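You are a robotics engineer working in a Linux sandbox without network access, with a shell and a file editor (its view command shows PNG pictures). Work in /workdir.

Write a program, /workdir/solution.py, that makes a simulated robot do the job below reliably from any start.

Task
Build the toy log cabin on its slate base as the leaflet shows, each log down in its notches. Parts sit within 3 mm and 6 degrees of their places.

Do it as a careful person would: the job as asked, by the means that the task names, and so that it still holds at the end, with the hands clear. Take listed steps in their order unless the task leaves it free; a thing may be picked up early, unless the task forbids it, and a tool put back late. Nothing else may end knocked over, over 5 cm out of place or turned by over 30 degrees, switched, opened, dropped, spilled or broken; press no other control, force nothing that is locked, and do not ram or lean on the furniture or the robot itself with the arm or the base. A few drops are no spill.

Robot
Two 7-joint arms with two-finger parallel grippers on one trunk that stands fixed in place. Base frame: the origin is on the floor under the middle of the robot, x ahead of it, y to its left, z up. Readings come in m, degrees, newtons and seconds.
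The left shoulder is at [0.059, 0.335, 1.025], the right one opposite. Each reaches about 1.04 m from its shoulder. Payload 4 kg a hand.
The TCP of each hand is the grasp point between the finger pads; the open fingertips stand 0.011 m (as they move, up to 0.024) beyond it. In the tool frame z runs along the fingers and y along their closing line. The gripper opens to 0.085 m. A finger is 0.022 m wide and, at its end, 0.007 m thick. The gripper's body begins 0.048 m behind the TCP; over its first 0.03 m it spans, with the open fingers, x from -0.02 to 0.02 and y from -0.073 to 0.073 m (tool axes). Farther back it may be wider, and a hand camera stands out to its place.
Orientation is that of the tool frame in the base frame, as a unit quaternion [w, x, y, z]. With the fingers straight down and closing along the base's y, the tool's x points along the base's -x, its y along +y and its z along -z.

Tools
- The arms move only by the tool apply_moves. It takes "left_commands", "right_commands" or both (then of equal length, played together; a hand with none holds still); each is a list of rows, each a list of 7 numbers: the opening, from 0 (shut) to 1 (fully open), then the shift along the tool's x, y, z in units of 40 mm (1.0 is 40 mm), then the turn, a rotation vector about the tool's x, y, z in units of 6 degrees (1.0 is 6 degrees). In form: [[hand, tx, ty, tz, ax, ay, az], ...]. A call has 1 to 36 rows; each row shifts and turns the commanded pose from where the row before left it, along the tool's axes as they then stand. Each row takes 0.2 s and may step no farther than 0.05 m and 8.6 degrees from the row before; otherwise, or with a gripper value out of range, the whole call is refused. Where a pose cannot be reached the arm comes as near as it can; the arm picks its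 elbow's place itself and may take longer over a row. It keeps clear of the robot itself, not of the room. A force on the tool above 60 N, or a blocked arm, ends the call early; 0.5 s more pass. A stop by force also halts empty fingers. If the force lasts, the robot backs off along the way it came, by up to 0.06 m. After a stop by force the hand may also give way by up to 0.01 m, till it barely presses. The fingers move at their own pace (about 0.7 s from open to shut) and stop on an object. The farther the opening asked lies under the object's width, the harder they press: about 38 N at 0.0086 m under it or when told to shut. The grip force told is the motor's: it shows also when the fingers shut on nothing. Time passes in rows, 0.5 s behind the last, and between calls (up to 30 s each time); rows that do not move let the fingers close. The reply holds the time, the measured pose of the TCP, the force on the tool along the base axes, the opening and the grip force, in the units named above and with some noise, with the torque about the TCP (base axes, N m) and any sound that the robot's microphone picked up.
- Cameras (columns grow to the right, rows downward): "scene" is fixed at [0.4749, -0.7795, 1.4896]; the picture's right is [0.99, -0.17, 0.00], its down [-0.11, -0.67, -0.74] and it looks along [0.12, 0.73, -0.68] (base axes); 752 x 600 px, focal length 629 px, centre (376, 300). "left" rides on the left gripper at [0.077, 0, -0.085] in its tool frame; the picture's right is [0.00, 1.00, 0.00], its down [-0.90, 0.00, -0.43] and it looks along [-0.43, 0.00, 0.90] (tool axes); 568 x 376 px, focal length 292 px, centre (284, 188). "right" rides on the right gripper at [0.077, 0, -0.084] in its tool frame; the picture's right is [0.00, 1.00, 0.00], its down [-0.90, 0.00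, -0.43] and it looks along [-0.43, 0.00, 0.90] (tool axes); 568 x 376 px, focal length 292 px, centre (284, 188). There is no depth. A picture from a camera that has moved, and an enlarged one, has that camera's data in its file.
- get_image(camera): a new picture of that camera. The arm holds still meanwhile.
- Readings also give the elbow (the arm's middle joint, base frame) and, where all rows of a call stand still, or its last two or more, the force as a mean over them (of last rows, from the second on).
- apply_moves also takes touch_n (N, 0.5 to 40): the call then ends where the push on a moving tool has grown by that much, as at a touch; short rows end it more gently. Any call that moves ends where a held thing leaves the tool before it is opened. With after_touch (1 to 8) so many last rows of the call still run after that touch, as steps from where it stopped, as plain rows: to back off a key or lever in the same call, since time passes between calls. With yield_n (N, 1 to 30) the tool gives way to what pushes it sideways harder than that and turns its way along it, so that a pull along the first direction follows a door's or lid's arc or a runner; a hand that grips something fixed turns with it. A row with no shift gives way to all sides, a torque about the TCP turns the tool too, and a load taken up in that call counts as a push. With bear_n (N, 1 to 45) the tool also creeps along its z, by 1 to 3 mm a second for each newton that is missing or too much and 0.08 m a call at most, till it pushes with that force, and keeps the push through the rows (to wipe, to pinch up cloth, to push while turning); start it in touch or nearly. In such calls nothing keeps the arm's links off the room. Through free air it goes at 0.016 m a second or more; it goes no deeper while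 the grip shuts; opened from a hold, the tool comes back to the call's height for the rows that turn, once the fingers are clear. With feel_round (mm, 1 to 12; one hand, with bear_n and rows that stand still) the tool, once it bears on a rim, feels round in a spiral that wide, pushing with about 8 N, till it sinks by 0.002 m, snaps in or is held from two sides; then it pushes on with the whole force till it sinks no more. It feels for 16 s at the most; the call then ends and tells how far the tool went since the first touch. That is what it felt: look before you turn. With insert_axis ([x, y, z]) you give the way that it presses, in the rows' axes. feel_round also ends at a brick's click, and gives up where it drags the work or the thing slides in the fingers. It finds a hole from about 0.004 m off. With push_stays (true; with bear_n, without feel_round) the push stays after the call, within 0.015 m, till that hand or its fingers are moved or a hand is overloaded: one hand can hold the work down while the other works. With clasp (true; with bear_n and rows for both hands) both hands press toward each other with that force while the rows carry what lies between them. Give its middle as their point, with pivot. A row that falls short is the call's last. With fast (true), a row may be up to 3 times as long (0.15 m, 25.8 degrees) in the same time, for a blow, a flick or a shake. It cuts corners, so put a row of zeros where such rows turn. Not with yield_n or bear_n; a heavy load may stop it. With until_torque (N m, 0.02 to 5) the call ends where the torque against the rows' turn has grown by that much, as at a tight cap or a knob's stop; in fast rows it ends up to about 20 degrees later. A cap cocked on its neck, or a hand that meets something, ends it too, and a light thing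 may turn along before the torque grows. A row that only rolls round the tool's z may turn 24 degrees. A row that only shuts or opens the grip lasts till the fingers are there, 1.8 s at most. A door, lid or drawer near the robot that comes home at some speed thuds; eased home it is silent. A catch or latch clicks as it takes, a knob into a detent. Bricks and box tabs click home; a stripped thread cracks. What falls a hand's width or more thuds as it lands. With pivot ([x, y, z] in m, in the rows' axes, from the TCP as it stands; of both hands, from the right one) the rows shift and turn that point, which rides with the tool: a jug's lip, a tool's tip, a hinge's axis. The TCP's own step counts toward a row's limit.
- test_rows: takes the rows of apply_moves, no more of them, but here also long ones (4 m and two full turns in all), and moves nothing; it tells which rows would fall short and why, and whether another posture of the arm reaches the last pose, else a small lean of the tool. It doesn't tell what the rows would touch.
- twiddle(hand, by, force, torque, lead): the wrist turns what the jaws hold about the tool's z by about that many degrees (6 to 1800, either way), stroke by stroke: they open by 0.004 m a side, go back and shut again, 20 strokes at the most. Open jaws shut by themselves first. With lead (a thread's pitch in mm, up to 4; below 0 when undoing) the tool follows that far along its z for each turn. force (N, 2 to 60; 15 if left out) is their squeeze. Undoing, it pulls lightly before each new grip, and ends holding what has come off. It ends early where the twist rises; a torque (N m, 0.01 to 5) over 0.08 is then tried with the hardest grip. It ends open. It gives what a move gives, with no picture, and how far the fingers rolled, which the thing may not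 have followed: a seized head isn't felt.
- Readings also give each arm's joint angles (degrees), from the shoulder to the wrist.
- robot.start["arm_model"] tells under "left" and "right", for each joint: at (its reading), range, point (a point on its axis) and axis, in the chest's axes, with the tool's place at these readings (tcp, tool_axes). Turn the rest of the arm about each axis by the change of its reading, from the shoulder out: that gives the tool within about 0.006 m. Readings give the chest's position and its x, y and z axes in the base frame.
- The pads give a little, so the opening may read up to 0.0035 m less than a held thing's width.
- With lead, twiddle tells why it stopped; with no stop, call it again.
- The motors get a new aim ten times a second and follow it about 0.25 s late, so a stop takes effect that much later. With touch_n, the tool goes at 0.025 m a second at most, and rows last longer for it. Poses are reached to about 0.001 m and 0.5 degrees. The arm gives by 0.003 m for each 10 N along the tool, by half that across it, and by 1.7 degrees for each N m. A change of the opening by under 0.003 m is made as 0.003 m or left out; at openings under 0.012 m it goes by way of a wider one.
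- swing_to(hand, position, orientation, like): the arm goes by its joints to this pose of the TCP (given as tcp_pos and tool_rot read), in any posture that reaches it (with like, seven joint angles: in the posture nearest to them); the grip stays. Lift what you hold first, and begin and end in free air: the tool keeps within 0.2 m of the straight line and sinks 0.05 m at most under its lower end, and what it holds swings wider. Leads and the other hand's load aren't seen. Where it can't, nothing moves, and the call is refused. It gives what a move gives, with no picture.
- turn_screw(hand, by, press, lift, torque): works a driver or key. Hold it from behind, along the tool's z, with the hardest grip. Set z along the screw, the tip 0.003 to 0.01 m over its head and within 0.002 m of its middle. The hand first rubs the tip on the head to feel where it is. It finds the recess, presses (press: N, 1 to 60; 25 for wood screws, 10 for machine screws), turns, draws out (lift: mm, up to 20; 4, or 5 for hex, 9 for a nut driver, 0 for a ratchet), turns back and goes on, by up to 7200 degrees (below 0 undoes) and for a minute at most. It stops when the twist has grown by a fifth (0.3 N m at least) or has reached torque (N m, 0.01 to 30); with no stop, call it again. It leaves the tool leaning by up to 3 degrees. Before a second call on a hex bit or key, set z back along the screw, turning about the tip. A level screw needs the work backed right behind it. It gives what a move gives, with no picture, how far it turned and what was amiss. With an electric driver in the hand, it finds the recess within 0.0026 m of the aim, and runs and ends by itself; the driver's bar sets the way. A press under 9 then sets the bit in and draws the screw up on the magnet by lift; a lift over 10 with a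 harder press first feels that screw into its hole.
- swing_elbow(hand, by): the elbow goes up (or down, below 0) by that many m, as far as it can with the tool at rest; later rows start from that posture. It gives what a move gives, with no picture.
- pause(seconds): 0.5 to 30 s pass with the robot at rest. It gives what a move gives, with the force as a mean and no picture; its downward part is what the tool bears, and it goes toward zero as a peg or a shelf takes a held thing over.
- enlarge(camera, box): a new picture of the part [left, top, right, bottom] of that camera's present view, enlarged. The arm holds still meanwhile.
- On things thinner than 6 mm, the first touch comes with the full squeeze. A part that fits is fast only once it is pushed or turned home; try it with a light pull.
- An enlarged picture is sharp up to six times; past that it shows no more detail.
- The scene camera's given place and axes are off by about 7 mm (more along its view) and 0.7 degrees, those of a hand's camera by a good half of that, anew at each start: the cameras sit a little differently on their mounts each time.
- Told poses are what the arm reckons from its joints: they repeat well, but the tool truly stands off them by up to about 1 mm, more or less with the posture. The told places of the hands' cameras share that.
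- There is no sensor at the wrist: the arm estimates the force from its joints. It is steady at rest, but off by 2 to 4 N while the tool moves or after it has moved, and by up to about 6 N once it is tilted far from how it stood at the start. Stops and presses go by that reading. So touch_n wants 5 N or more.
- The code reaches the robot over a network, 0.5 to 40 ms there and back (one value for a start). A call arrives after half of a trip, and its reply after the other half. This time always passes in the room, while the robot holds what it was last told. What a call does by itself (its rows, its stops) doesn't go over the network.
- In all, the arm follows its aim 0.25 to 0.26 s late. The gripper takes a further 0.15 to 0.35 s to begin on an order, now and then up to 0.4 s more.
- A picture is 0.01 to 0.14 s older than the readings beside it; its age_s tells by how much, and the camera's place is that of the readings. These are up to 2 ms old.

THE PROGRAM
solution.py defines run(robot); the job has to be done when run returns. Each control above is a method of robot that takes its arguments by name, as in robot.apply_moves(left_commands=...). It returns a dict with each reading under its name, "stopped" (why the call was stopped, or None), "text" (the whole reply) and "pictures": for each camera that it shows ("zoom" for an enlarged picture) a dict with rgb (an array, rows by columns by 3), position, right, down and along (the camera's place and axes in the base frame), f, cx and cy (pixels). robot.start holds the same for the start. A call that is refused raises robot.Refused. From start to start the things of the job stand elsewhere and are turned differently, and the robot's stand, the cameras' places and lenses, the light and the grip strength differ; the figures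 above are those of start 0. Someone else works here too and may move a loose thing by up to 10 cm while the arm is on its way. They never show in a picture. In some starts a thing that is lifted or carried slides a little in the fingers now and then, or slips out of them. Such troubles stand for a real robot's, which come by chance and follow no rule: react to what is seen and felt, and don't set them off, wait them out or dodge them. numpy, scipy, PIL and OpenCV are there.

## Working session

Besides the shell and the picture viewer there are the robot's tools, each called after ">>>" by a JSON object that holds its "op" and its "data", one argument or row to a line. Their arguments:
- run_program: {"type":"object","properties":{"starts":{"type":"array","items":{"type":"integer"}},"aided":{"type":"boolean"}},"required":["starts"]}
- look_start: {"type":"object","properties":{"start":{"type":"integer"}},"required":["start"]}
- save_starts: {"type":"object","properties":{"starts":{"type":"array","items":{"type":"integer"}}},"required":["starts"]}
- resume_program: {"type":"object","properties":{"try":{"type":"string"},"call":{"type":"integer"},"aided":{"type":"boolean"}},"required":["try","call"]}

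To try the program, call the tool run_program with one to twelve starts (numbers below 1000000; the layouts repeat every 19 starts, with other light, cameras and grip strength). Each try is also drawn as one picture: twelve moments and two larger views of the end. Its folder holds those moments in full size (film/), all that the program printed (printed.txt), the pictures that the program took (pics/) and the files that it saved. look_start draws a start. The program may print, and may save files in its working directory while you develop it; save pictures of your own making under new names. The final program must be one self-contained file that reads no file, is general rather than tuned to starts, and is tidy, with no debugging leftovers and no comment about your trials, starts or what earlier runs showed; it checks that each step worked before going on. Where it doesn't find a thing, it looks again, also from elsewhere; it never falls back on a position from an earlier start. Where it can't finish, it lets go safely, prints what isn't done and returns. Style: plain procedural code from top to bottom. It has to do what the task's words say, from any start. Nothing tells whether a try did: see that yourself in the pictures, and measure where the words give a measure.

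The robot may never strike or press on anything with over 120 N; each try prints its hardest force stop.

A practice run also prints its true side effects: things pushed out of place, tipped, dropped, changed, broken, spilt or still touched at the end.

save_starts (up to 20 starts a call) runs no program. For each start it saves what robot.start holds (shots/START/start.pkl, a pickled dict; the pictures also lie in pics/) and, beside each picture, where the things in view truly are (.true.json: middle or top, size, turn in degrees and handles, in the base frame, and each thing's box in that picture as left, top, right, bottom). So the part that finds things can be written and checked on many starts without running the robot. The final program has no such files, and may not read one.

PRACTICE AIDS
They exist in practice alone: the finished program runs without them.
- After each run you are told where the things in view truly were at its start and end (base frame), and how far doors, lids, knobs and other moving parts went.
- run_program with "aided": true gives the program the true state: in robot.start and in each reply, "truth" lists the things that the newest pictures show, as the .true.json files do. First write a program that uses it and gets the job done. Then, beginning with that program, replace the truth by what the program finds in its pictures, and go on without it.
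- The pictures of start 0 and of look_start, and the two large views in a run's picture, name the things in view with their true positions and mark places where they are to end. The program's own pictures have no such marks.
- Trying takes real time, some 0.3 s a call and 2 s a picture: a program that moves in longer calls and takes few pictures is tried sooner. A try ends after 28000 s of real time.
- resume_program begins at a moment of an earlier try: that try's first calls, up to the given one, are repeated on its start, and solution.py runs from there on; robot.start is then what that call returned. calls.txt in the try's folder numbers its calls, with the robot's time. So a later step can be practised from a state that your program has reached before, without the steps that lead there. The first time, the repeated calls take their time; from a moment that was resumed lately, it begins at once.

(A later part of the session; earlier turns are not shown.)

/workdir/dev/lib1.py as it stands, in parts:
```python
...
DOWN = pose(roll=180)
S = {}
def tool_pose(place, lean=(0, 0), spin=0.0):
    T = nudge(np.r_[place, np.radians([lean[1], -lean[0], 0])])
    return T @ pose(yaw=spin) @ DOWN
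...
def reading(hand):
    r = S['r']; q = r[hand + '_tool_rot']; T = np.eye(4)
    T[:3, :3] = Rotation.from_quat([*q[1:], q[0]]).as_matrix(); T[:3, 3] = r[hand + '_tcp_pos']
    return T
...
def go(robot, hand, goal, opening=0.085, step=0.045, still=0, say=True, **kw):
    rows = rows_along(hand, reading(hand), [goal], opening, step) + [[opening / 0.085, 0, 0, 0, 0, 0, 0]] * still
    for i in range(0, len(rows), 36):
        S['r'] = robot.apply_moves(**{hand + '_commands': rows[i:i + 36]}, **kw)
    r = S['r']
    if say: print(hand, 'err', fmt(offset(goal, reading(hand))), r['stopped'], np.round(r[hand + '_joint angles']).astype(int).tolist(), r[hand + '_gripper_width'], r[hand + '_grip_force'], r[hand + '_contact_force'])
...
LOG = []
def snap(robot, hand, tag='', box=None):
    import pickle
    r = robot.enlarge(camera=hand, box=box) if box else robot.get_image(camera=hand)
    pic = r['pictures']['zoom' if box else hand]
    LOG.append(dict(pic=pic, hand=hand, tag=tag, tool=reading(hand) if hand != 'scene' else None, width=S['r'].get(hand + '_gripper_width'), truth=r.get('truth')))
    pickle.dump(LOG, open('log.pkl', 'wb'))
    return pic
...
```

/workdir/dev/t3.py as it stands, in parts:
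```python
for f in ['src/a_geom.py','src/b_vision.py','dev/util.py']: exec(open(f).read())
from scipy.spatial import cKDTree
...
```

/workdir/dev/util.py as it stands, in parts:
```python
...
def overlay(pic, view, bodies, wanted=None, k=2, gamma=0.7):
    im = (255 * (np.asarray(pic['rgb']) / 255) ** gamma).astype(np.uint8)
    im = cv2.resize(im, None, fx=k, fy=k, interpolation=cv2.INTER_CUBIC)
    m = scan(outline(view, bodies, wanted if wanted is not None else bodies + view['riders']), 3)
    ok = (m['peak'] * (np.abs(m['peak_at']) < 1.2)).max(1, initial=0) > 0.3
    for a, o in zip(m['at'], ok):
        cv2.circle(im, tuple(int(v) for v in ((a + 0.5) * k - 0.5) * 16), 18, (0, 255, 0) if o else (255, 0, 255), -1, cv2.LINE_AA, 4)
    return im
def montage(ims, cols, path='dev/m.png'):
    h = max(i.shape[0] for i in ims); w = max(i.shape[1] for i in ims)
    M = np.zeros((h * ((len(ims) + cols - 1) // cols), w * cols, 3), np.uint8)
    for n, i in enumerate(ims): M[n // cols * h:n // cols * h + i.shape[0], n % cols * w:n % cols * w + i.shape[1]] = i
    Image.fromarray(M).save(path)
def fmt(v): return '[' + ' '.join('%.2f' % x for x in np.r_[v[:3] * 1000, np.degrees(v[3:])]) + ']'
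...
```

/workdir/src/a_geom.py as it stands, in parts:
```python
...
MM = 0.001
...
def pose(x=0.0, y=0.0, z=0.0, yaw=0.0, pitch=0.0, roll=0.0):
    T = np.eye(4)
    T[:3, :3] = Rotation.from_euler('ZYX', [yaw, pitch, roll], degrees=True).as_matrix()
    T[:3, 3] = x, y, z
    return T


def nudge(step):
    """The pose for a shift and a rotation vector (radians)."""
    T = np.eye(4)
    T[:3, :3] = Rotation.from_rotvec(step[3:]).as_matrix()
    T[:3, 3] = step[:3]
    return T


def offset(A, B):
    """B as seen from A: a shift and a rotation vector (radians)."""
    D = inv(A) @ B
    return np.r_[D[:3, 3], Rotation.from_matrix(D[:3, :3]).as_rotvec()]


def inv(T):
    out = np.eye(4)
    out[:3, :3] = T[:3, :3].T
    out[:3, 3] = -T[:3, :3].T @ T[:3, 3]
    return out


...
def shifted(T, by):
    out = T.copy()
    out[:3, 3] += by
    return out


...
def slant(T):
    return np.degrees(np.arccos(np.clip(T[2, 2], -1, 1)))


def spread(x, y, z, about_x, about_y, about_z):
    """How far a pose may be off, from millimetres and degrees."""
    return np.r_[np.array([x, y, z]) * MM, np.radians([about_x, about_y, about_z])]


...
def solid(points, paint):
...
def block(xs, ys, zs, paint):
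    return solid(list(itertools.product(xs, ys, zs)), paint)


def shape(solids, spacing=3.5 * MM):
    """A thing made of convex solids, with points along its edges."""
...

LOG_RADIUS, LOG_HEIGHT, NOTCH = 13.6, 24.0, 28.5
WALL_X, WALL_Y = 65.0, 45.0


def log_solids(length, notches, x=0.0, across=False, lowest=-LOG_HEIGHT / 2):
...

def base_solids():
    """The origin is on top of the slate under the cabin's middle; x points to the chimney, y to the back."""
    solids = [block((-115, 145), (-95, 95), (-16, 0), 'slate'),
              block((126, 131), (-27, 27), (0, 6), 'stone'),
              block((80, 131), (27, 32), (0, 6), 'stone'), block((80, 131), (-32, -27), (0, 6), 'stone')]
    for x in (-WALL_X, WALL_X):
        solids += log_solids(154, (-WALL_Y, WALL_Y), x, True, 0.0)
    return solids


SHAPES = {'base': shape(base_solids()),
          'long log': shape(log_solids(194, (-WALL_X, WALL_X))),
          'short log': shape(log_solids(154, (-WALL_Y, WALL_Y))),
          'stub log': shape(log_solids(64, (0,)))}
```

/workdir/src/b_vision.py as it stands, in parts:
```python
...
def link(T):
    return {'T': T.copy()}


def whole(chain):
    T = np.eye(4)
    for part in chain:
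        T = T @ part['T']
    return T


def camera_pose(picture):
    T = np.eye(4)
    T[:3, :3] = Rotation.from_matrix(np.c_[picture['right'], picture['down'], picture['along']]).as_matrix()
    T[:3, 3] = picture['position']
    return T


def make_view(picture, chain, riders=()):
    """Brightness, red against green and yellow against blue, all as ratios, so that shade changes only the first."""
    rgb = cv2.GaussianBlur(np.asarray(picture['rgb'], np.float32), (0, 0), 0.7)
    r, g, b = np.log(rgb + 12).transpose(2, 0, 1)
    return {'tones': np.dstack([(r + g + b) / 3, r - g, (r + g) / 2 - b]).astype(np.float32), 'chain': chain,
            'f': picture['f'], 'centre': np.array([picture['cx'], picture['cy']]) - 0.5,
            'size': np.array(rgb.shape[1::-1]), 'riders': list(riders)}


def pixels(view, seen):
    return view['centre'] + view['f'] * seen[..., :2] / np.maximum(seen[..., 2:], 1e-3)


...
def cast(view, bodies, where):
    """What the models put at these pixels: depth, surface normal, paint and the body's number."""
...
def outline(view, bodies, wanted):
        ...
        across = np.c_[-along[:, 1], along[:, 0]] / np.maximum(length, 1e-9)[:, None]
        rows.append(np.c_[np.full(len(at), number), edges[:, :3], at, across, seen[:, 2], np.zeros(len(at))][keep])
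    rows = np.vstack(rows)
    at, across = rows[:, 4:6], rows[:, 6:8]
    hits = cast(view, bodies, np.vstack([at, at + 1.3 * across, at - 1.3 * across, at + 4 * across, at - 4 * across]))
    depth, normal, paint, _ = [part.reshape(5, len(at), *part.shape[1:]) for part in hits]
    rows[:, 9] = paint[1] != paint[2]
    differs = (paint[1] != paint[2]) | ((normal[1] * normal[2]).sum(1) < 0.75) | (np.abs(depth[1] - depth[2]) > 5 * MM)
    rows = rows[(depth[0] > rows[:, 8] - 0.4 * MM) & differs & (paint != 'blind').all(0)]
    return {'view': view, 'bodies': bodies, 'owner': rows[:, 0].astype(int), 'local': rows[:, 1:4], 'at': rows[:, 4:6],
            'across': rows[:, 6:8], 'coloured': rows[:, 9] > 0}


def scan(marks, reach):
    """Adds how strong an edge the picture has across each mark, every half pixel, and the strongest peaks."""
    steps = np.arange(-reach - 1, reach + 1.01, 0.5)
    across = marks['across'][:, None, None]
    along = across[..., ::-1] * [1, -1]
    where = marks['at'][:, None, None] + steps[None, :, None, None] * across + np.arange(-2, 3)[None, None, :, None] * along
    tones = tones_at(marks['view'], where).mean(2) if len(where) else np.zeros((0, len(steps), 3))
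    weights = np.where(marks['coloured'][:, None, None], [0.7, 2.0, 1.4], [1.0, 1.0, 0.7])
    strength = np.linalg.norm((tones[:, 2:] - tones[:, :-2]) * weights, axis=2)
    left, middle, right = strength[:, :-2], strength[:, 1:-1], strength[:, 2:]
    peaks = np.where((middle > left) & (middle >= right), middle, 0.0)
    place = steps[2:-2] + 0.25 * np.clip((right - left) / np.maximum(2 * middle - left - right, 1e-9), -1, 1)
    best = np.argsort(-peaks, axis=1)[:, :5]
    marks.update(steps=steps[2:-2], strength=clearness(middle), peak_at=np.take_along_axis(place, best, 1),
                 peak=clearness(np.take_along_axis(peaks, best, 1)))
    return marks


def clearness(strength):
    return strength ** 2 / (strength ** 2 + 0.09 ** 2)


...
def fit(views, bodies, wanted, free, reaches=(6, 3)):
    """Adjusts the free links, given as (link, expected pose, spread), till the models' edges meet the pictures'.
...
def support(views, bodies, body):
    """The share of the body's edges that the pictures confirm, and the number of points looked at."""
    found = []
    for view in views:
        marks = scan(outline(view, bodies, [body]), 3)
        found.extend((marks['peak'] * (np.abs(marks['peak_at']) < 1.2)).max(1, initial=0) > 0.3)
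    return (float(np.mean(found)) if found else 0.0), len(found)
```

View /workdir/dev/m.png

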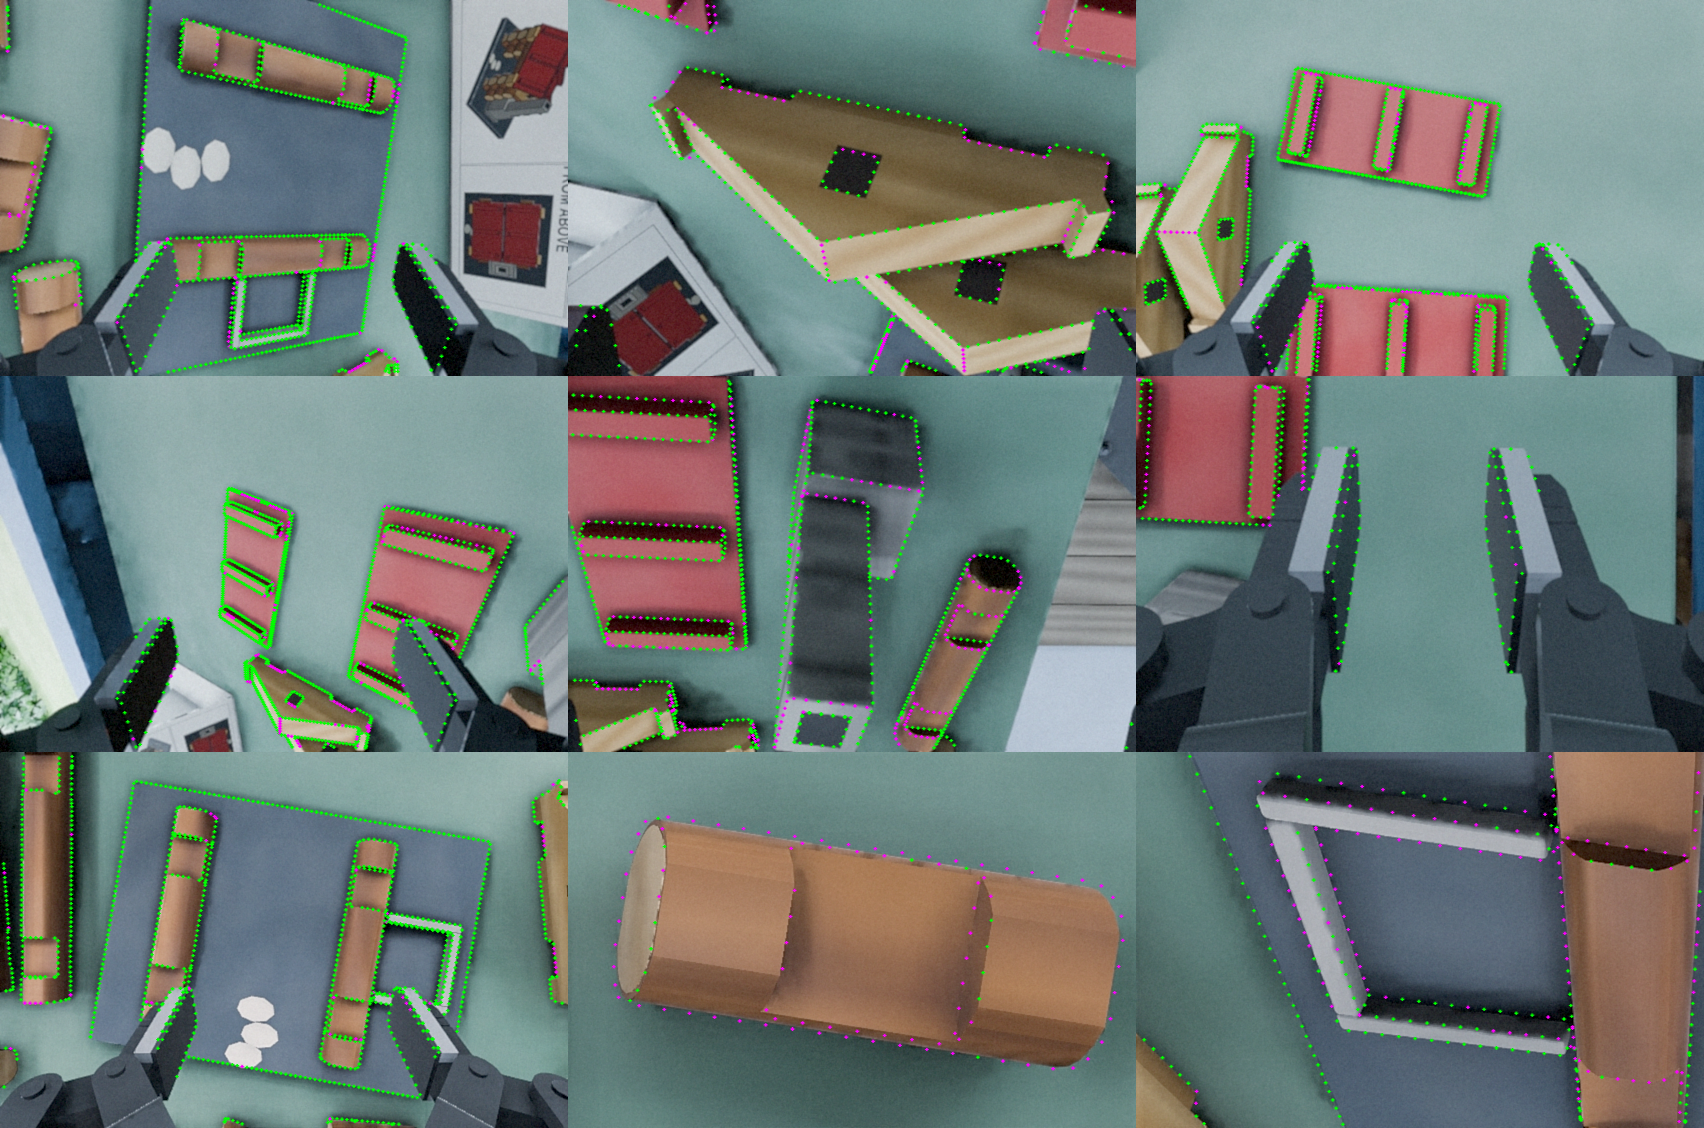

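```bash
cd /workdir; python3 - <<'E'
s=open('src/b_vision.py').read()
a=s.index('def make_view');b=s.index('def pixels')
s=s[:a]+'''def make_view(picture, chain, riders=()):
    """The tones are brightness, red against green and yellow against blue. Riders are the hand and its load."""
    rgb = cv2.GaussianBlur(np.asarray(picture['rgb'], np.float32), (0, 0), 0.6)
    r, g, b = rgb.transpose(2, 0, 1)
    return {'tones': np.dstack([(r + g + b) / 3, r - g, (r + g) / 2 - b]).astype(np.float32), 'chain': chain,
            'f': picture['f'], 'centre': np.array([picture['cx'], picture['cy']]) - 0.5,
            'size': np.array(rgb.shape[1::-1]), 'riders': list(riders)}


'''+s[b:]
s=s.replace('''    rows = rows[(depth[0] > rows[:, 8] - 0.4 * MM) & differs & (paint != 'blind').all(0)]''','''    hidden = (depth[0] < rows[:, 8] - 0.4 * MM) | ((paint == 'blind') & (depth < rows[:, 8])).any(0)
    rows = rows[differs & ~hidden]''')
a=s.index('    left, middle, right = strength');b=s.index('def clearness')
s=s[:a]+'''    left, middle, right = strength[:, :-2], strength[:, 1:-1], strength[:, 2:]
    contrast = middle / (tones[:, 2:-2, 0] + 15)
    peaks = np.where((middle > left) & (middle >= right), contrast, 0.0)
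    place = steps[2:-2] + 0.25 * np.clip((right - left) / np.maximum(2 * middle - left - right, 1e-9), -1, 1)
    best = np.argsort(-peaks, axis=1)[:, :5]
    marks.update(steps=steps[2:-2], strength=clearness(contrast), peak_at=np.take_along_axis(place, best, 1),
                 peak=clearness(np.take_along_axis(peaks, best, 1)))
    return marks


'''+s[b:]
open('src/b_vision.py','w').write(s)
E
time python3 dev/t3.py
```

```text
r=13.70(0.01) notch=28.03(0.04) wx=65.02(0.02) wy=45.01(0.03) ll=193.68(0.14) ls=154.32(0.14) lb=64.47(0.10) lsill=154.43(0.08) s0=-114.34(0.06) s1=144.24(0.06) sy=94.40(0.03) fx0=80.13(0.08) fxi=125.95(0.06) fxo=131.03(0.06) fyi=25.79(0.03) fyo=30.84(0.04) fh=6.64(0.05) gw=13.42(0.02) gl=77.07(0.07) gh=56.67(0.06) gs=27.92(0.05) lip0=80.12(0.07) lipw=7.75(0.08) liph=5.80(0.06) gn=29.07(0.16) wz0=20.32(0.10) wz1=37.83(0.10) ww=7.79(0.05) rw=39.67(0.02) rl=88.18(0.04) rt=4.28(0.05) bw=5.93(0.01) bl=33.38(0.03) bh=15.15(0.05) bs=70.17(0.03) cx=22.16(0.05) cy=24.97(0.05) cz=49.26(0.16) k0=-3.04(0.09) k1=22.52(0.08) ky=14.89(0.04) kh=141.85(0.12) hx0=2.25(0.12) hx1=17.01(0.11) hy=8.86(0.08) px=10.86(0.02) p0=0.17(0.02) p1=1.66(0.02) p2=6.93(0.03) pz0=-37.38(1.16) pz1=-0.12(1.16) pr=4.12(0.09) tip0=11.00(1.16) lk=56.99(0.20)
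[-1.31 0.28 6.28 0.09 0.21 -0.40] [-3.32 1.10 -9.74 0.23 -0.20 0.13] [-0.56 -0.36 -0.00 -0.00 0.00 -0.32] [-0.64 0.18 -0.00 -0.00 -0.00 0.55] [-0.09 -0.36 -0.00 -0.00 0.00 0.20] [-0.17 0.09 -0.00 0.00 -0.00 0.41] [-0.49 -0.13 -0.00 -0.00 -0.00 -0.36] [0.21 -0.29 0.00 -0.00 -0.00 0.07] [-0.29 0.16 0.00 0.00 0.00 0.26] [0.28 0.53 -0.00 0.00 -0.00 -0.10] [-0.28 0.31 -0.00 0.00 0.00 -0.04] [0.44 0.19 -0.00 -0.00 0.00 -0.41] [-0.11 -0.04 -0.00 0.00 -0.00 -0.36] [0.01 -0.00 0.00 0.00 0.00 -0.15] [-0.46 0.43 0.00 0.00 -0.00 0.05] [-0.35 0.62 0.00 0.00 -0.00 0.19] [-0.47 0.62 -0.00 0.00 0.00 0.09] [-0.10 -0.33 0.00 0.00 -0.00 -0.20] [-0.45 -1.72 0.00 0.00 0.00 -0.20] [0.30 2.41 0.00 0.00 0.00 -0.02] [0.58141397 0.43052821 0.37009319 0.03633816 0.04318151 0.02868752]
real	0m56.110s
user	1m8.537s
sys	0m0.312s
```

```bash
cd /workdir; python3 - <<'E'
s=open('src/a_geom.py').read()
s=s.replace('13.6, 24.0, 28.5','13.6, 24.0, 28.0')
a=s.index('def base_solids')
s=s[:a]+'''def base_solids():
    """The origin is on top of the slate under the cabin's middle; x points to the chimney, y to the back."""
    solids = [block((-114.5, 144.5), (-94.5, 94.5), (-SLATE, 0), 'slate'), block((126, 131), (-26, 26), (0, 7), 'stone')]
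    for side in (-1, 1):
        solids.append(block((80, 131), (side * 26, side * 31), (0, 7), 'stone'))
        solids += log_solids(154, (-WALL_Y, WALL_Y), side * WALL_X, True, 0.0)
    return solids


def gable_solids():
    def plank(outline):
        return solid([(x, y, z) for x, z in outline for y in (-13.2, 13.2)], 'gable')

    c, s = np.cos(np.radians(SLOPE)), np.sin(np.radians(SLOPE))
    solids = [plank([(0, RIDGE)] + list(itertools.product((-77, 77), (6, RIDGE - 77 * s / c)))),
              plank(itertools.product((-31, 31), (0, 6))), block((-8, 8), (-13.4, 13.4), (20, 38), 'black')]
    for side in (-1, 1):
        solids.append(plank(itertools.product((side * 59, side * 77), (0, 6))))
        solids.append(plank([(side * (a * c + h * s), RIDGE - a * s + h * c) for a in (80, 87.5) for h in (0, 6)]))
    return solids


def roof_solids():
    ribs = [block((-33.4, 33.4), (y - 6, y + 6), (4, 15.5), 'roof') for y in (-70, 0, 70)]
    return [block((-39.5, 39.5), (-88, 88), (0, 4), 'roof')] + ribs


def chimney_solids():
    return [block((-22.3, 22.3), (-25, 25), (0, 50), 'stone'), block((-3.2, 22.3), (-15, 15), (50, 142), 'stone'),
            block((2, 17), (-9, 9), (142, 142.2), 'black')]


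SHAPES = {'base': shape(base_solids()), 'gable': shape(gable_solids()), 'roof': shape(roof_solids()),
          'chimney': shape(chimney_solids()), 'stub log': shape(log_solids(64, (0,))),
          'long log': shape(log_solids(194, (-WALL_X, WALL_X))), 'short log': shape(log_solids(154, (-WALL_Y, WALL_Y)))}

FULL_OPENING = 0.085


def fingertip(opening):
    """How far the fingertips stand beyond the TCP: they swing forward as they close."""
    return np.sqrt(0.057 ** 2 - (opening / 2 - 0.0057) ** 2) - 0.0327


def finger_shape(opening):
    """The pads with their plates; the knuckles behind them only hide things."""
    tip, half = fingertip(opening) / MM, opening / 2 / MM
    outline = [(side * x, tip + z) for side in (-1, 1) for x, z in ((10.9, -37.3), (10.9, -4), (9.7, -1.2), (6.9, 0))]
    solids = []
    for side in (-1, 1):
        for depths, paint in (((0.15, 1.65), 'pad'), ((1.65, 6.9), 'plate')):
            solids.append(solid([(x, side * (half + y), z) for x, z in outline for y in depths], paint))
        solids.append(block((-6, 6), (side * (half + 7), side * (half + 13)), (tip - 40, tip - 11), 'blind'))
        knuckle = ((half + 1, tip - 39), (half + 32, tip - 42), (5, -75), (50, -85))
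        solids.append(solid([(x, side * y, z) for x in (-19, 19) for y, z in knuckle], 'blind'))
    return shape(solids, 2 * MM)
'''
s=s.replace("WALL_X, WALL_Y = 65.0, 45.0","WALL_X, WALL_Y = 65.0, 45.0\nSLATE, RIDGE, SLOPE = 16.0, 57.0, 28.0")
open('src/a_geom.py','w').write(s)
E
cat > dev/x2.py <<'E'
def tr(name, P):
    th = [t for t in LOG[-1]['truth'] if t['name'] == name]
    t = min(th, key=lambda t: np.hypot(*np.subtract(t['centre'][:2], P[:2]))); print('   truth', t['centre'], t['yaw'], t['tilt'], t['size'])
def run(robot):
    S['r'] = robot.start
    go(robot, 'left', tool_pose([0.55, 0.3, 1.0], (20, 0), 0))
    snap(robot, 'left', 'start')
    for P, alpha, beta, deep in [(pose(0.765, 0.224, 0.752, -1), 20, 0, 0.006), (pose(0.770, 0.277, 0.752, 4), 20, 18, 0.004), (pose(0.745, 0.377, 0.752, -1), 20, 11, 0.004), (pose(0.753, 0.459, 0.752, 21), 5, 25, 0.003)]:
        G = P @ pose(roll=beta) @ pose(pitch=-alpha) @ DOWN @ pose(z=deep - fingertip(0.027))
        go(robot, 'left', G @ pose(z=-0.06), 0.04, say=False)
        go(robot, 'left', G, 0.04, step=0.01, touch_n=8)
        snap(robot, 'left', 'before')
        go(robot, 'left', G, 0.0, still=4)
        go(robot, 'left', shifted(G, [0, 0, 0.04]), 0.0, step=0.01)
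        snap(robot, 'left', 'held'); tr('long log', P[:3, 3])
        go(robot, 'left', shifted(G, [0, 0, -0.003]), 0.0, step=0.005, touch_n=6)
        G = reading('left')
        go(robot, 'left', G, 0.04, still=3)
        go(robot, 'left', G @ pose(z=-0.06), 0.04, say=False)
        snap(robot, 'left', 'after'); tr('long log', P[:3, 3])
E
cat src/a_geom.py dev/lib1.py dev/x2.py > solution.py
```

```text
(no output)
```

>>> {"op": "run_program", "data": {
  "starts": [0],
  "aided": true
}}

```text
start 0: the program ran to its end; ended at 60 s after 42 calls; force stops 0; side effects: none; picture: runs/007_start0/film.png
truly, at the start (base frame, m): slate base middle [0.71, 0.047, 0.754], turned -100.0 degrees; long log middle [0.753, 0.459, 0.752], turned 21.0 degrees; stub log middle [0.558, 0.169, 0.752], turned -99.0 degrees; stub log middle [0.553, 0.07, 0.752], turned -111.0 degrees; short log middle [0.552, 0.309, 0.752], turned -94.0 degrees; short log middle [0.611, 0.337, 0.752], turned -85.0 degrees; long log middle [0.745, 0.377, 0.752], turned -1.0 degrees; stub log middle [0.56, -0.013, 0.752], turned -95.0 degrees; stub log middle [0.537, -0.129, 0.752], turned -80.0 degrees; short log middle [0.543, -0.257, 0.752], turned -100.0 degrees; short log middle [0.612, -0.251, 0.752], turned -91.0 degrees; long log middle [0.77, 0.277, 0.752], turned 4.0 degrees; long log middle [0.765, 0.224, 0.752], turned -1.0 degrees; gable middle [0.741, -0.161, 0.768], turned 5.0 degrees; gable middle [0.789, -0.211, 0.768], turned -1.0 degrees; chimney middle [0.601, -0.396, 0.811], turned -11.0 degrees
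truly, at the end (base frame, m): slate base middle [0.71, 0.047, 0.754], turned -100.0 degrees; long log middle [0.753, 0.461, 0.752], turned 21.0 degrees; stub log middle [0.558, 0.169, 0.752], turned -99.0 degrees; stub log middle [0.553, 0.07, 0.752], turned -111.0 degrees; short log middle [0.552, 0.309, 0.752], turned -94.0 degrees; short log middle [0.611, 0.337, 0.752], turned -85.0 degrees; long log middle [0.745, 0.377, 0.752], turned -1.0 degrees; stub log middle [0.56, -0.013, 0.752], turned -95.0 degrees; stub log middle [0.537, -0.129, 0.752], turned -80.0 degrees; short log middle [0.543, -0.257, 0.752], turned -100.0 degrees; short log middle [0.612, -0.251, 0.752], turned -91.0 degrees; long log middle [0.77, 0.277, 0.752], turned 4.0 degrees; long log middle [0.764, 0.223, 0.752], turned -1.0 degrees; gable middle [0.741, -0.161, 0.768], turned 5.0 degrees; gable middle [0.789, -0.211, 0.768], turned -1.0 degrees; chimney middle [0.601, -0.396, 0.811], turned -11.0 degrees
3] 0.0409 0.0 [0.5, 1.6, 0.7]
   truth [0.764, 0.223, 0.752] -1.0 0 [0.194, 0.027, 0.024]
left err [0.16 -0.89 -0.46 0.16 -0.15 -0.21] None [21, 62, 15, 64, 14, 42, -26] 0.0409 0.1 [-1.9, -0.8, 5.1]
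left err [0.70 0.26 -0.10 -0.14 0.14 0.16] None [21, 61, 15, 65, 14, 41, -26] 0.0263 37.8 [-0.9, 0.3, 4.1]
left err [-1.80 -0.29 1.75 -0.06 -0.04 -0.26] None [21, 58, 15, 64, 14, 45, -24] 0.0263 37.7 [-1.3, 0.2, 0.3]
   truth [0.769, 0.278, 0.789] 4.0 0 [0.194, 0.027, 0.024]
left err [1.16 -0.77 -2.82 0.07 0.05 -0.37] stopped in row 9 (left hand): the force on the tool changed by as much as was asked; the commanded pose now lies on the row's line, as far along as the tool got [21, 61, 16, 65, 14, 42, -26] 0.026 37.4 [-1.1, 1.0, 3.5]
left err [0.26 -0.24 -0.38 -0.03 -0.56 0.20] None [21, 62, 15, 64, 14, 43, -26] 0.04 0.1 [-0.6, 2.1, 4.0]
   truth [0.77, 0.277, 0.752] 4.0 0 [0.194, 0.027, 0.024]
left err [-0.19 0.30 0.01 -0.00 0.05 0.09] None [4, 54, 6, 79, 12, 27, -8] 0.04 0.0 [-0.7, 0.9, 2.4]
left err [0.35 -0.78 -0.65 -0.00 -0.06 0.10] None [4, 54, 6, 79, 12, 28, -8] 0.0263 37.8 [-0.5, 0.8, 1.9]
left err [0.39 -0.24 -0.43 -0.00 0.05 0.09] None [4, 51, 5, 78, 12, 32, -7] 0.0263 38.1 [0.1, 0.6, 0.3]
   truth [0.745, 0.378, 0.791] -1.0 1 [0.194, 0.027, 0.024]
left err [1.39 -0.55 -3.47 0.11 0.04 0.11] stopped in row 9 (left hand): the force on the tool changed by as much as was asked; the commanded pose now lies on the row's line, as far along as the tool got [4, 54, 6, 79, 12, 27, -8] 0.0263 38.0 [-0.1, 1.3, 1.4]
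left err [0.00 0.00 0.00 0.00 0.00 0.00] None [4, 54, 6, 79, 12, 27, -8] 0.04 0.1 [-0.2, 1.2, 1.7]
   truth [0.745, 0.377, 0.752] -1.0 0 [0.194, 0.027, 0.024]
left err [0.22 -0.85 -0.42 0.09 -0.11 0.20] None [4, 77, 16, 26, 10, 82, -21] 0.04 0.1 [-0.7, 0.9, 1.5]
left err [-0.16 0.21 -0.61 0.09 -0.11 0.20] None [4, 77, 16, 26, 10, 82, -21] 0.0269 38.2 [-0.4, 1.6, 2.3]
left err [0.45 0.61 -0.52 -0.06 -0.01 -0.29] None [4, 75, 16, 24, 10, 86, -20] 0.0269 37.5 [-0.4, 0.8, -0.2]
   truth [0.753, 0.459, 0.791] 21.0 1 [0.194, 0.027, 0.024]
left err [0.55 -2.90 -2.64 0.05 0.13 0.26] stopped in row 9 (left hand): the force on the tool changed by as much as was asked; the commanded pose now lies on the row's line, as far along as the tool got [4, 76, 16, 27, 10, 81, -21] 0.0269 37.2 [-1.4, 1.2, 2.3]
left err [0.09 0.03 -0.01 -0.02 0.11 -0.03] None [4, 76, 16, 27, 10, 81, -21] 0.0403 0.1 [-1.1, 1.2, 1.8]
   truth [0.753, 0.461, 0.752] 21.0 0 [0.194, 0.027, 0.024]
```

```bash
cd /workdir; head -7 runs/007_start0/printed.txt | cut -c1-150; cat > dev/t4.py <<'E'
for f in ['src/a_geom.py','src/b_vision.py','dev/util.py']: exec(open(f).read())
L=pickle.load(open('runs/007_start0/log.pkl','rb'))
told=inv(L[0]['tool'])@camera_pose(L[0]['pic'])
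told=told@nudge(np.mean([offset(told,inv(l['tool'])@camera_pose(l['pic'])) for l in L],0));mount=link(told@nudge(spread(-3.3,1.1,-9.7,.23,-.2,.13)))
ims=[]
for l,(alpha,beta,deep) in zip([l for l in L if l['tag']=='held'],[(20,0,.006),(20,18,.004),(20,11,.004),(5,25,.003)]):
    t=link(camera_pose(l['pic'])@inv(told))
    G=inv(pose(roll=beta)@pose(pitch=-alpha)@pose(roll=180)@pose(z=deep-fingertip(0.027)))
    g=link(G);fl=link(np.eye(4));b={'shape':SHAPES['long log'],'chain':[t,g]};f={'shape':finger_shape(l['width']),'chain':[t,fl]}
    v=make_view(l['pic'],[t,mount],[f,b])
    s=fit([v],[],[b,f],[(g,G,spread(4,1,3,5,3,1)),(fl,np.eye(4),spread(1,1,1,.5,.5,.5))],(8,4,3))
    print(fmt(offset(G,g['T'])),fmt(s[0]),fmt(offset(np.eye(4),fl['T'])),support([v],[],b),support([v],[],f), whole(b['chain'])[:3,3].round(4),round(slant(whole(b['chain'])),2))
    ims.append(overlay(l['pic'],v,[],k=1.4))
montage(ims,2)
E
python3 dev/t4.py
```

```text
left err [0.25 0.50 0.20 0.11 -0.08 0.02] None [2, 15, -3, 102, 4, 44, -7] 0.0851 0.0 [1.0, 1.4, 1.0]
left err [-0.33 0.81 0.30 -0.29 0.15 -0.00] None [10, 57, 0, 71, 6, 32, -13] 0.0403 0.0 [-0.7, 1.3, 1.9]
left err [0.67 -0.21 0.13 -0.18 -0.19 0.02] None [10, 57, 0, 70, 6, 33, -13] 0.0269 37.6 [-0.2, 2.6, 1.7]
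left err [-0.25 0.41 0.64 0.26 0.03 0.21] None [10, 54, 0, 70, 6, 37, -13] 0.0269 37.7 [-0.6, 0.8, -0.2]
   truth [0.765, 0.224, 0.791] -1.0 0 [0.194, 0.027, 0.024]
left err [1.04 0.60 -2.61 -0.29 0.04 -0.00] stopped in row 9 (left hand): the force on the tool changed by as much as was asked; the commanded pose no
left err [-0.85 0.02 -0.31 0.00 0.00 0.00] None [10, 57, 0, 71, 6, 32, -13] 0.0409 0.0 [0.5, 1.6, 0.7]
[-0.49 -0.32 -0.62 5.31 -0.35 0.09] [0.20 0.10 0.31 2.14 0.41 0.10] [-2.86 0.52 1.92 -0.02 -0.16 0.30] (0.9191176470588235, 136) (0.9069767441860465, 129) [0.7647 0.2236 0.7908] 5.59
[0.02 0.05 -1.37 -0.40 0.34 -0.19] [0.21 0.12 0.30 1.64 0.42 0.15] [-2.76 0.55 2.23 -0.11 -0.18 0.13] (0.9669421487603306, 121) (0.8947368421052632, 133) [0.769  0.2776 0.7884] 0.6
[0.07 -0.04 -1.80 -0.59 0.26 0.40] [0.21 0.10 0.31 1.52 0.43 0.11] [-2.70 0.52 2.08 -0.13 -0.20 0.34] (0.9481481481481482, 135) (0.8702290076335878, 131) [0.7451 0.3772 0.7904] 0.58
[0.34 0.15 -1.71 -1.43 0.22 -0.08] [0.14 0.17 0.34 0.97 0.29 0.14] [-3.49 0.58 1.15 -0.01 -0.11 0.12] (0.9367088607594937, 158) (0.9214285714285714, 140) [0.7542 0.4586 0.7904] 1.45
```

View /workdir/dev/m.png

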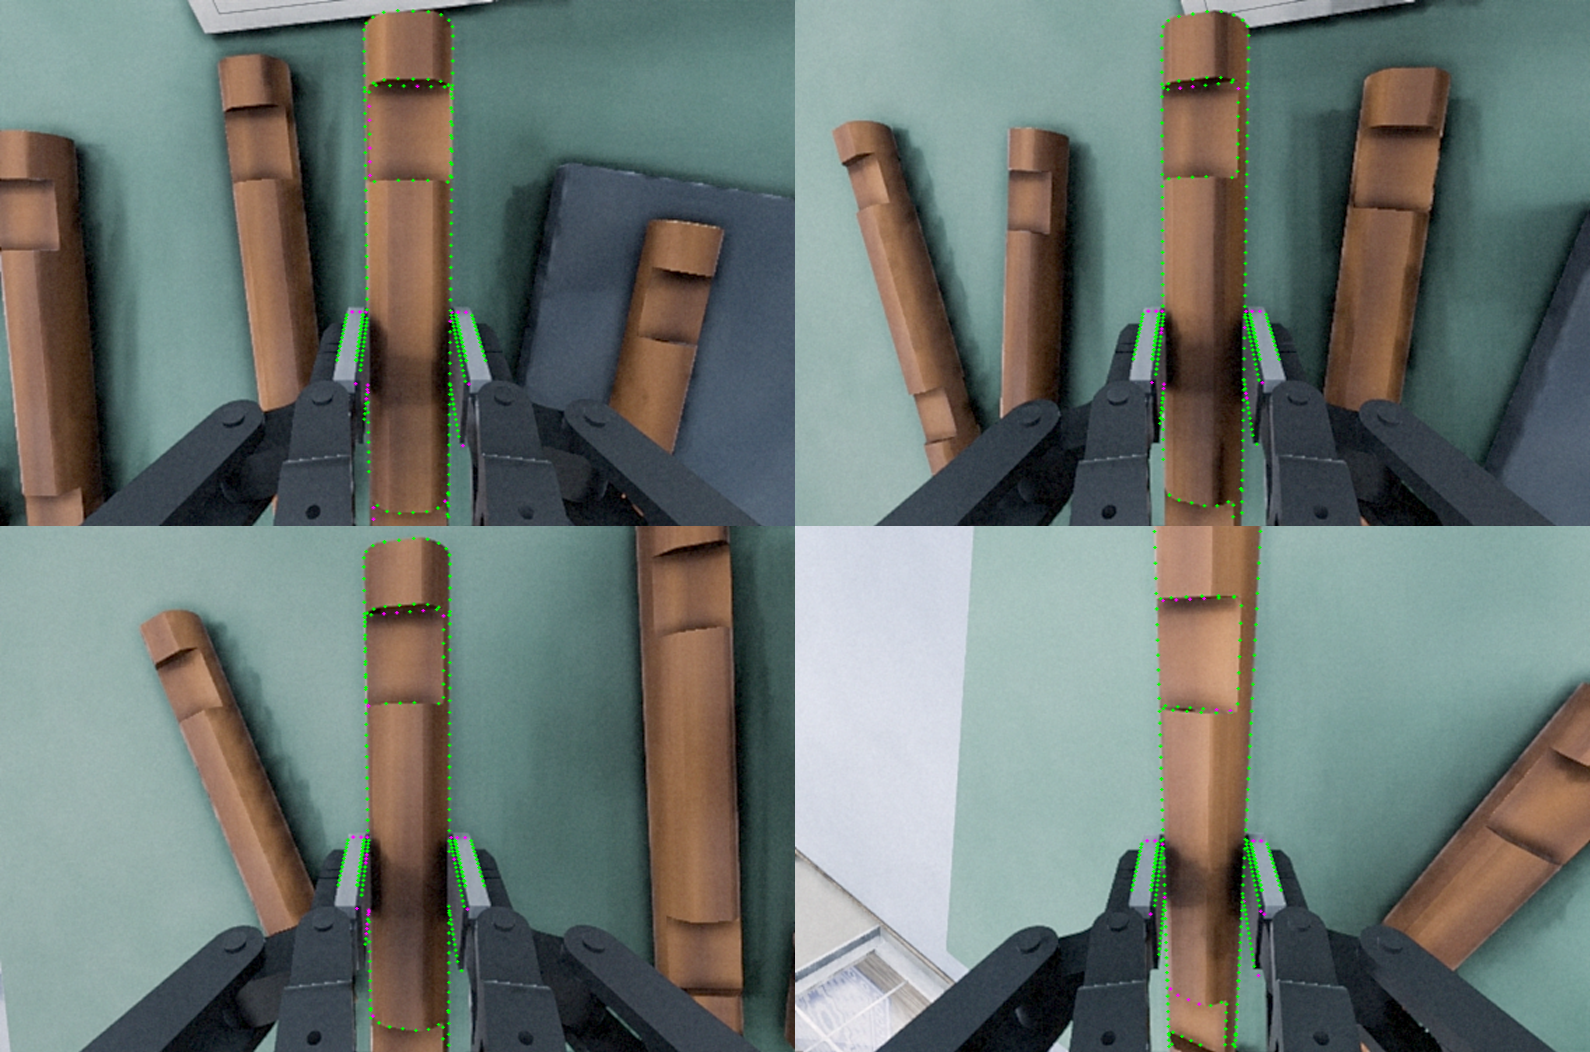

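```bash
cd /workdir; cat > dev/t5.py <<'E'
for f in ['src/a_geom.py','src/b_vision.py','dev/util.py']: exec(open(f).read())
cols={'table':(0,200,0),'log':(255,128,0),'gable':(255,255,0),'slate':(80,80,255),'stone':(255,255,255),'roof':(255,0,0)}
P=np.zeros((700,1500,3),np.uint8);st={k:[] for k in cols}
for s in range(19):
  d=pickle.load(open(f'shots/{s}/start.pkl','rb'))
  th={(t['name'],tuple(t['centre'])):t for c in ('scene','left','right') for t in json.load(open(f'shots/{s}/pics/000_{c}.true.json'))['things']}
  bodies=[]
  for t in th.values():
    n=t['name'];T=pose(*t['centre'][:2],0.752 if 'log' in n else 0.74,t['yaw'])
    if n=='slate base': T=T@pose(-0.015,0,0.016);n='base'
    bodies.append({'shape':SHAPES[n],'chain':[link(T)]})
  for h in ('left','right'):
    pic=d['pictures'][h];q=d[h+'_tool_rot'];T=np.eye(4);T[:3,:3]=Rotation.from_quat([*q[1:],q[0]]).as_matrix();T[:3,3]=d[h+'_tcp_pos']
    t=link(T);told=inv(T)@camera_pose(pic);m=link(told);fb={'shape':finger_shape(0.085),'chain':[t]}
    v=make_view(pic,[t,m],[fb])
    fit([v],bodies,bodies+[fb],[(m,told,spread(3,3,7,.4,.4,.4))],(12,8,4))
    uv=np.stack(np.meshgrid(np.arange(0,568,2.),np.arange(0,376,2.)),-1)
    dep,_,paint,_=cast(v,bodies+[fb],uv.reshape(-1,2));paint=paint.reshape(uv.shape[:2])
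    C=whole(v['chain']);ray=np.dstack([(uv-v['centre'])/v['f'],np.ones(uv.shape[:2])])@C[:3,:3].T;W=C[:3,3]+ray*((0.74-C[2,3])/ray[...,2:])
    rgb=cv2.GaussianBlur(pic['rgb'].astype(np.float32),(0,0),1.2)[::2,::2];lg=np.log(rgb+8)
    on=(W[...,0]>0.53)&(W[...,0]<0.87)&(W[...,1]>-0.55)&(W[...,1]<0.55)
    tb=(paint=='table')&on;ref=np.median(lg[tb],0);lg=lg-ref
    F=np.dstack([lg.mean(2),lg[...,0]-lg[...,1],lg[...,1]-lg[...,2]])
    paint[(paint=='table')&on&(F[...,1]>0.5)&(W[...,1]<-0.27)&(W[...,0]>0.66)]='roof';paint[(paint=='table')&~on]='x'
    if h=='left' and s%2==0: print(s,np.exp(ref).round(),fmt(offset(told,m['T'])))
    for k,c in cols.items():
        f=F[cv2.erode((paint==k).astype(np.uint8),np.ones((3,3)))>0]
        if len(f)<30: continue
        st[k].append(np.median(f,0));f=f[np.random.randint(len(f),size=300)]
        for x,y in(((f[:,1]+.5)*300,(1.3-f[:,2])*350),(800+(f[:,1]+.5)*300,(1.2-f[:,0])*200)):
            P[np.clip(y.astype(int),0,699),np.clip(x.astype(int),0,1499)]=c
for k in st: print(k,np.min(st[k],0).round(2),np.median(st[k],0).round(2),np.max(st[k],0).round(2))
for a in np.arange(-.5,2,.5):
    for o in(0,800): cv2.line(P,(int(o+(a+.5)*300),0),(int(o+(a+.5)*300),700),(70,70,70));cv2.putText(P,str(a),(int(o+(a+.5)*300),690),0,.5,(255,255,255))
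for b in np.arange(-2,1.5,.5):
    cv2.putText(P,str(b),(0,int((1.3-b)*350)),0,.5,(255,255,255));cv2.putText(P,str(b),(800,int((1.2-b)*200)),0,.5,(255,255,255))
Image.fromarray(P).save('dev/m.png')
E
python3 dev/t5.py
```

```text
0 [ 83. 110. 106.] [-0.99 5.14 -11.28 0.68 -0.50 0.20]
2 [140. 182. 181.] [-3.78 3.96 3.30 0.19 -0.15 -0.09]
4 [103. 136. 118.] [1.93 1.76 -4.36 -0.34 0.02 0.25]
6 [104. 150. 152.] [-2.51 0.10 -2.39 0.34 -0.55 0.23]
8 [ 93. 128. 126.] [1.31 -1.39 -3.17 -0.12 -0.37 0.14]
10 [ 95. 134. 136.] [1.90 0.87 -6.35 0.31 0.07 0.05]
12 [112. 142. 137.] [1.43 3.96 -13.36 0.78 0.05 0.07]
14 [129. 170. 165.] [-0.46 -0.07 8.34 -0.14 0.16 0.27]
16 [ 91. 119. 113.] [-1.55 0.36 -1.62 -0.02 0.39 -0.14]
18 [ 99. 146. 140.] [2.89 3.51 -1.56 -0.40 -0.12 -0.30]
table [ 0.01 -0.17 -0.01] [ 0.04 -0.03 -0.  ] [0.07 0.01 0.01]
log [-0.39  0.43  0.18] [-0.26  0.63  0.24] [-0.14  0.83  0.62]
gable [-0.18  0.22  0.09] [0.21 0.39 0.19] [0.41 0.58 0.41]
slate [-0.45 -0.11 -0.27] [-0.31  0.05 -0.22] [-0.16  0.14 -0.18]
stone [-0.59  0.04 -0.14] [-0.18  0.16 -0.09] [-0.    0.29 -0.06]
roof [-0.61  0.66 -0.14] [-0.1   0.89 -0.09] [ 0.09  1.31 -0.06]
```

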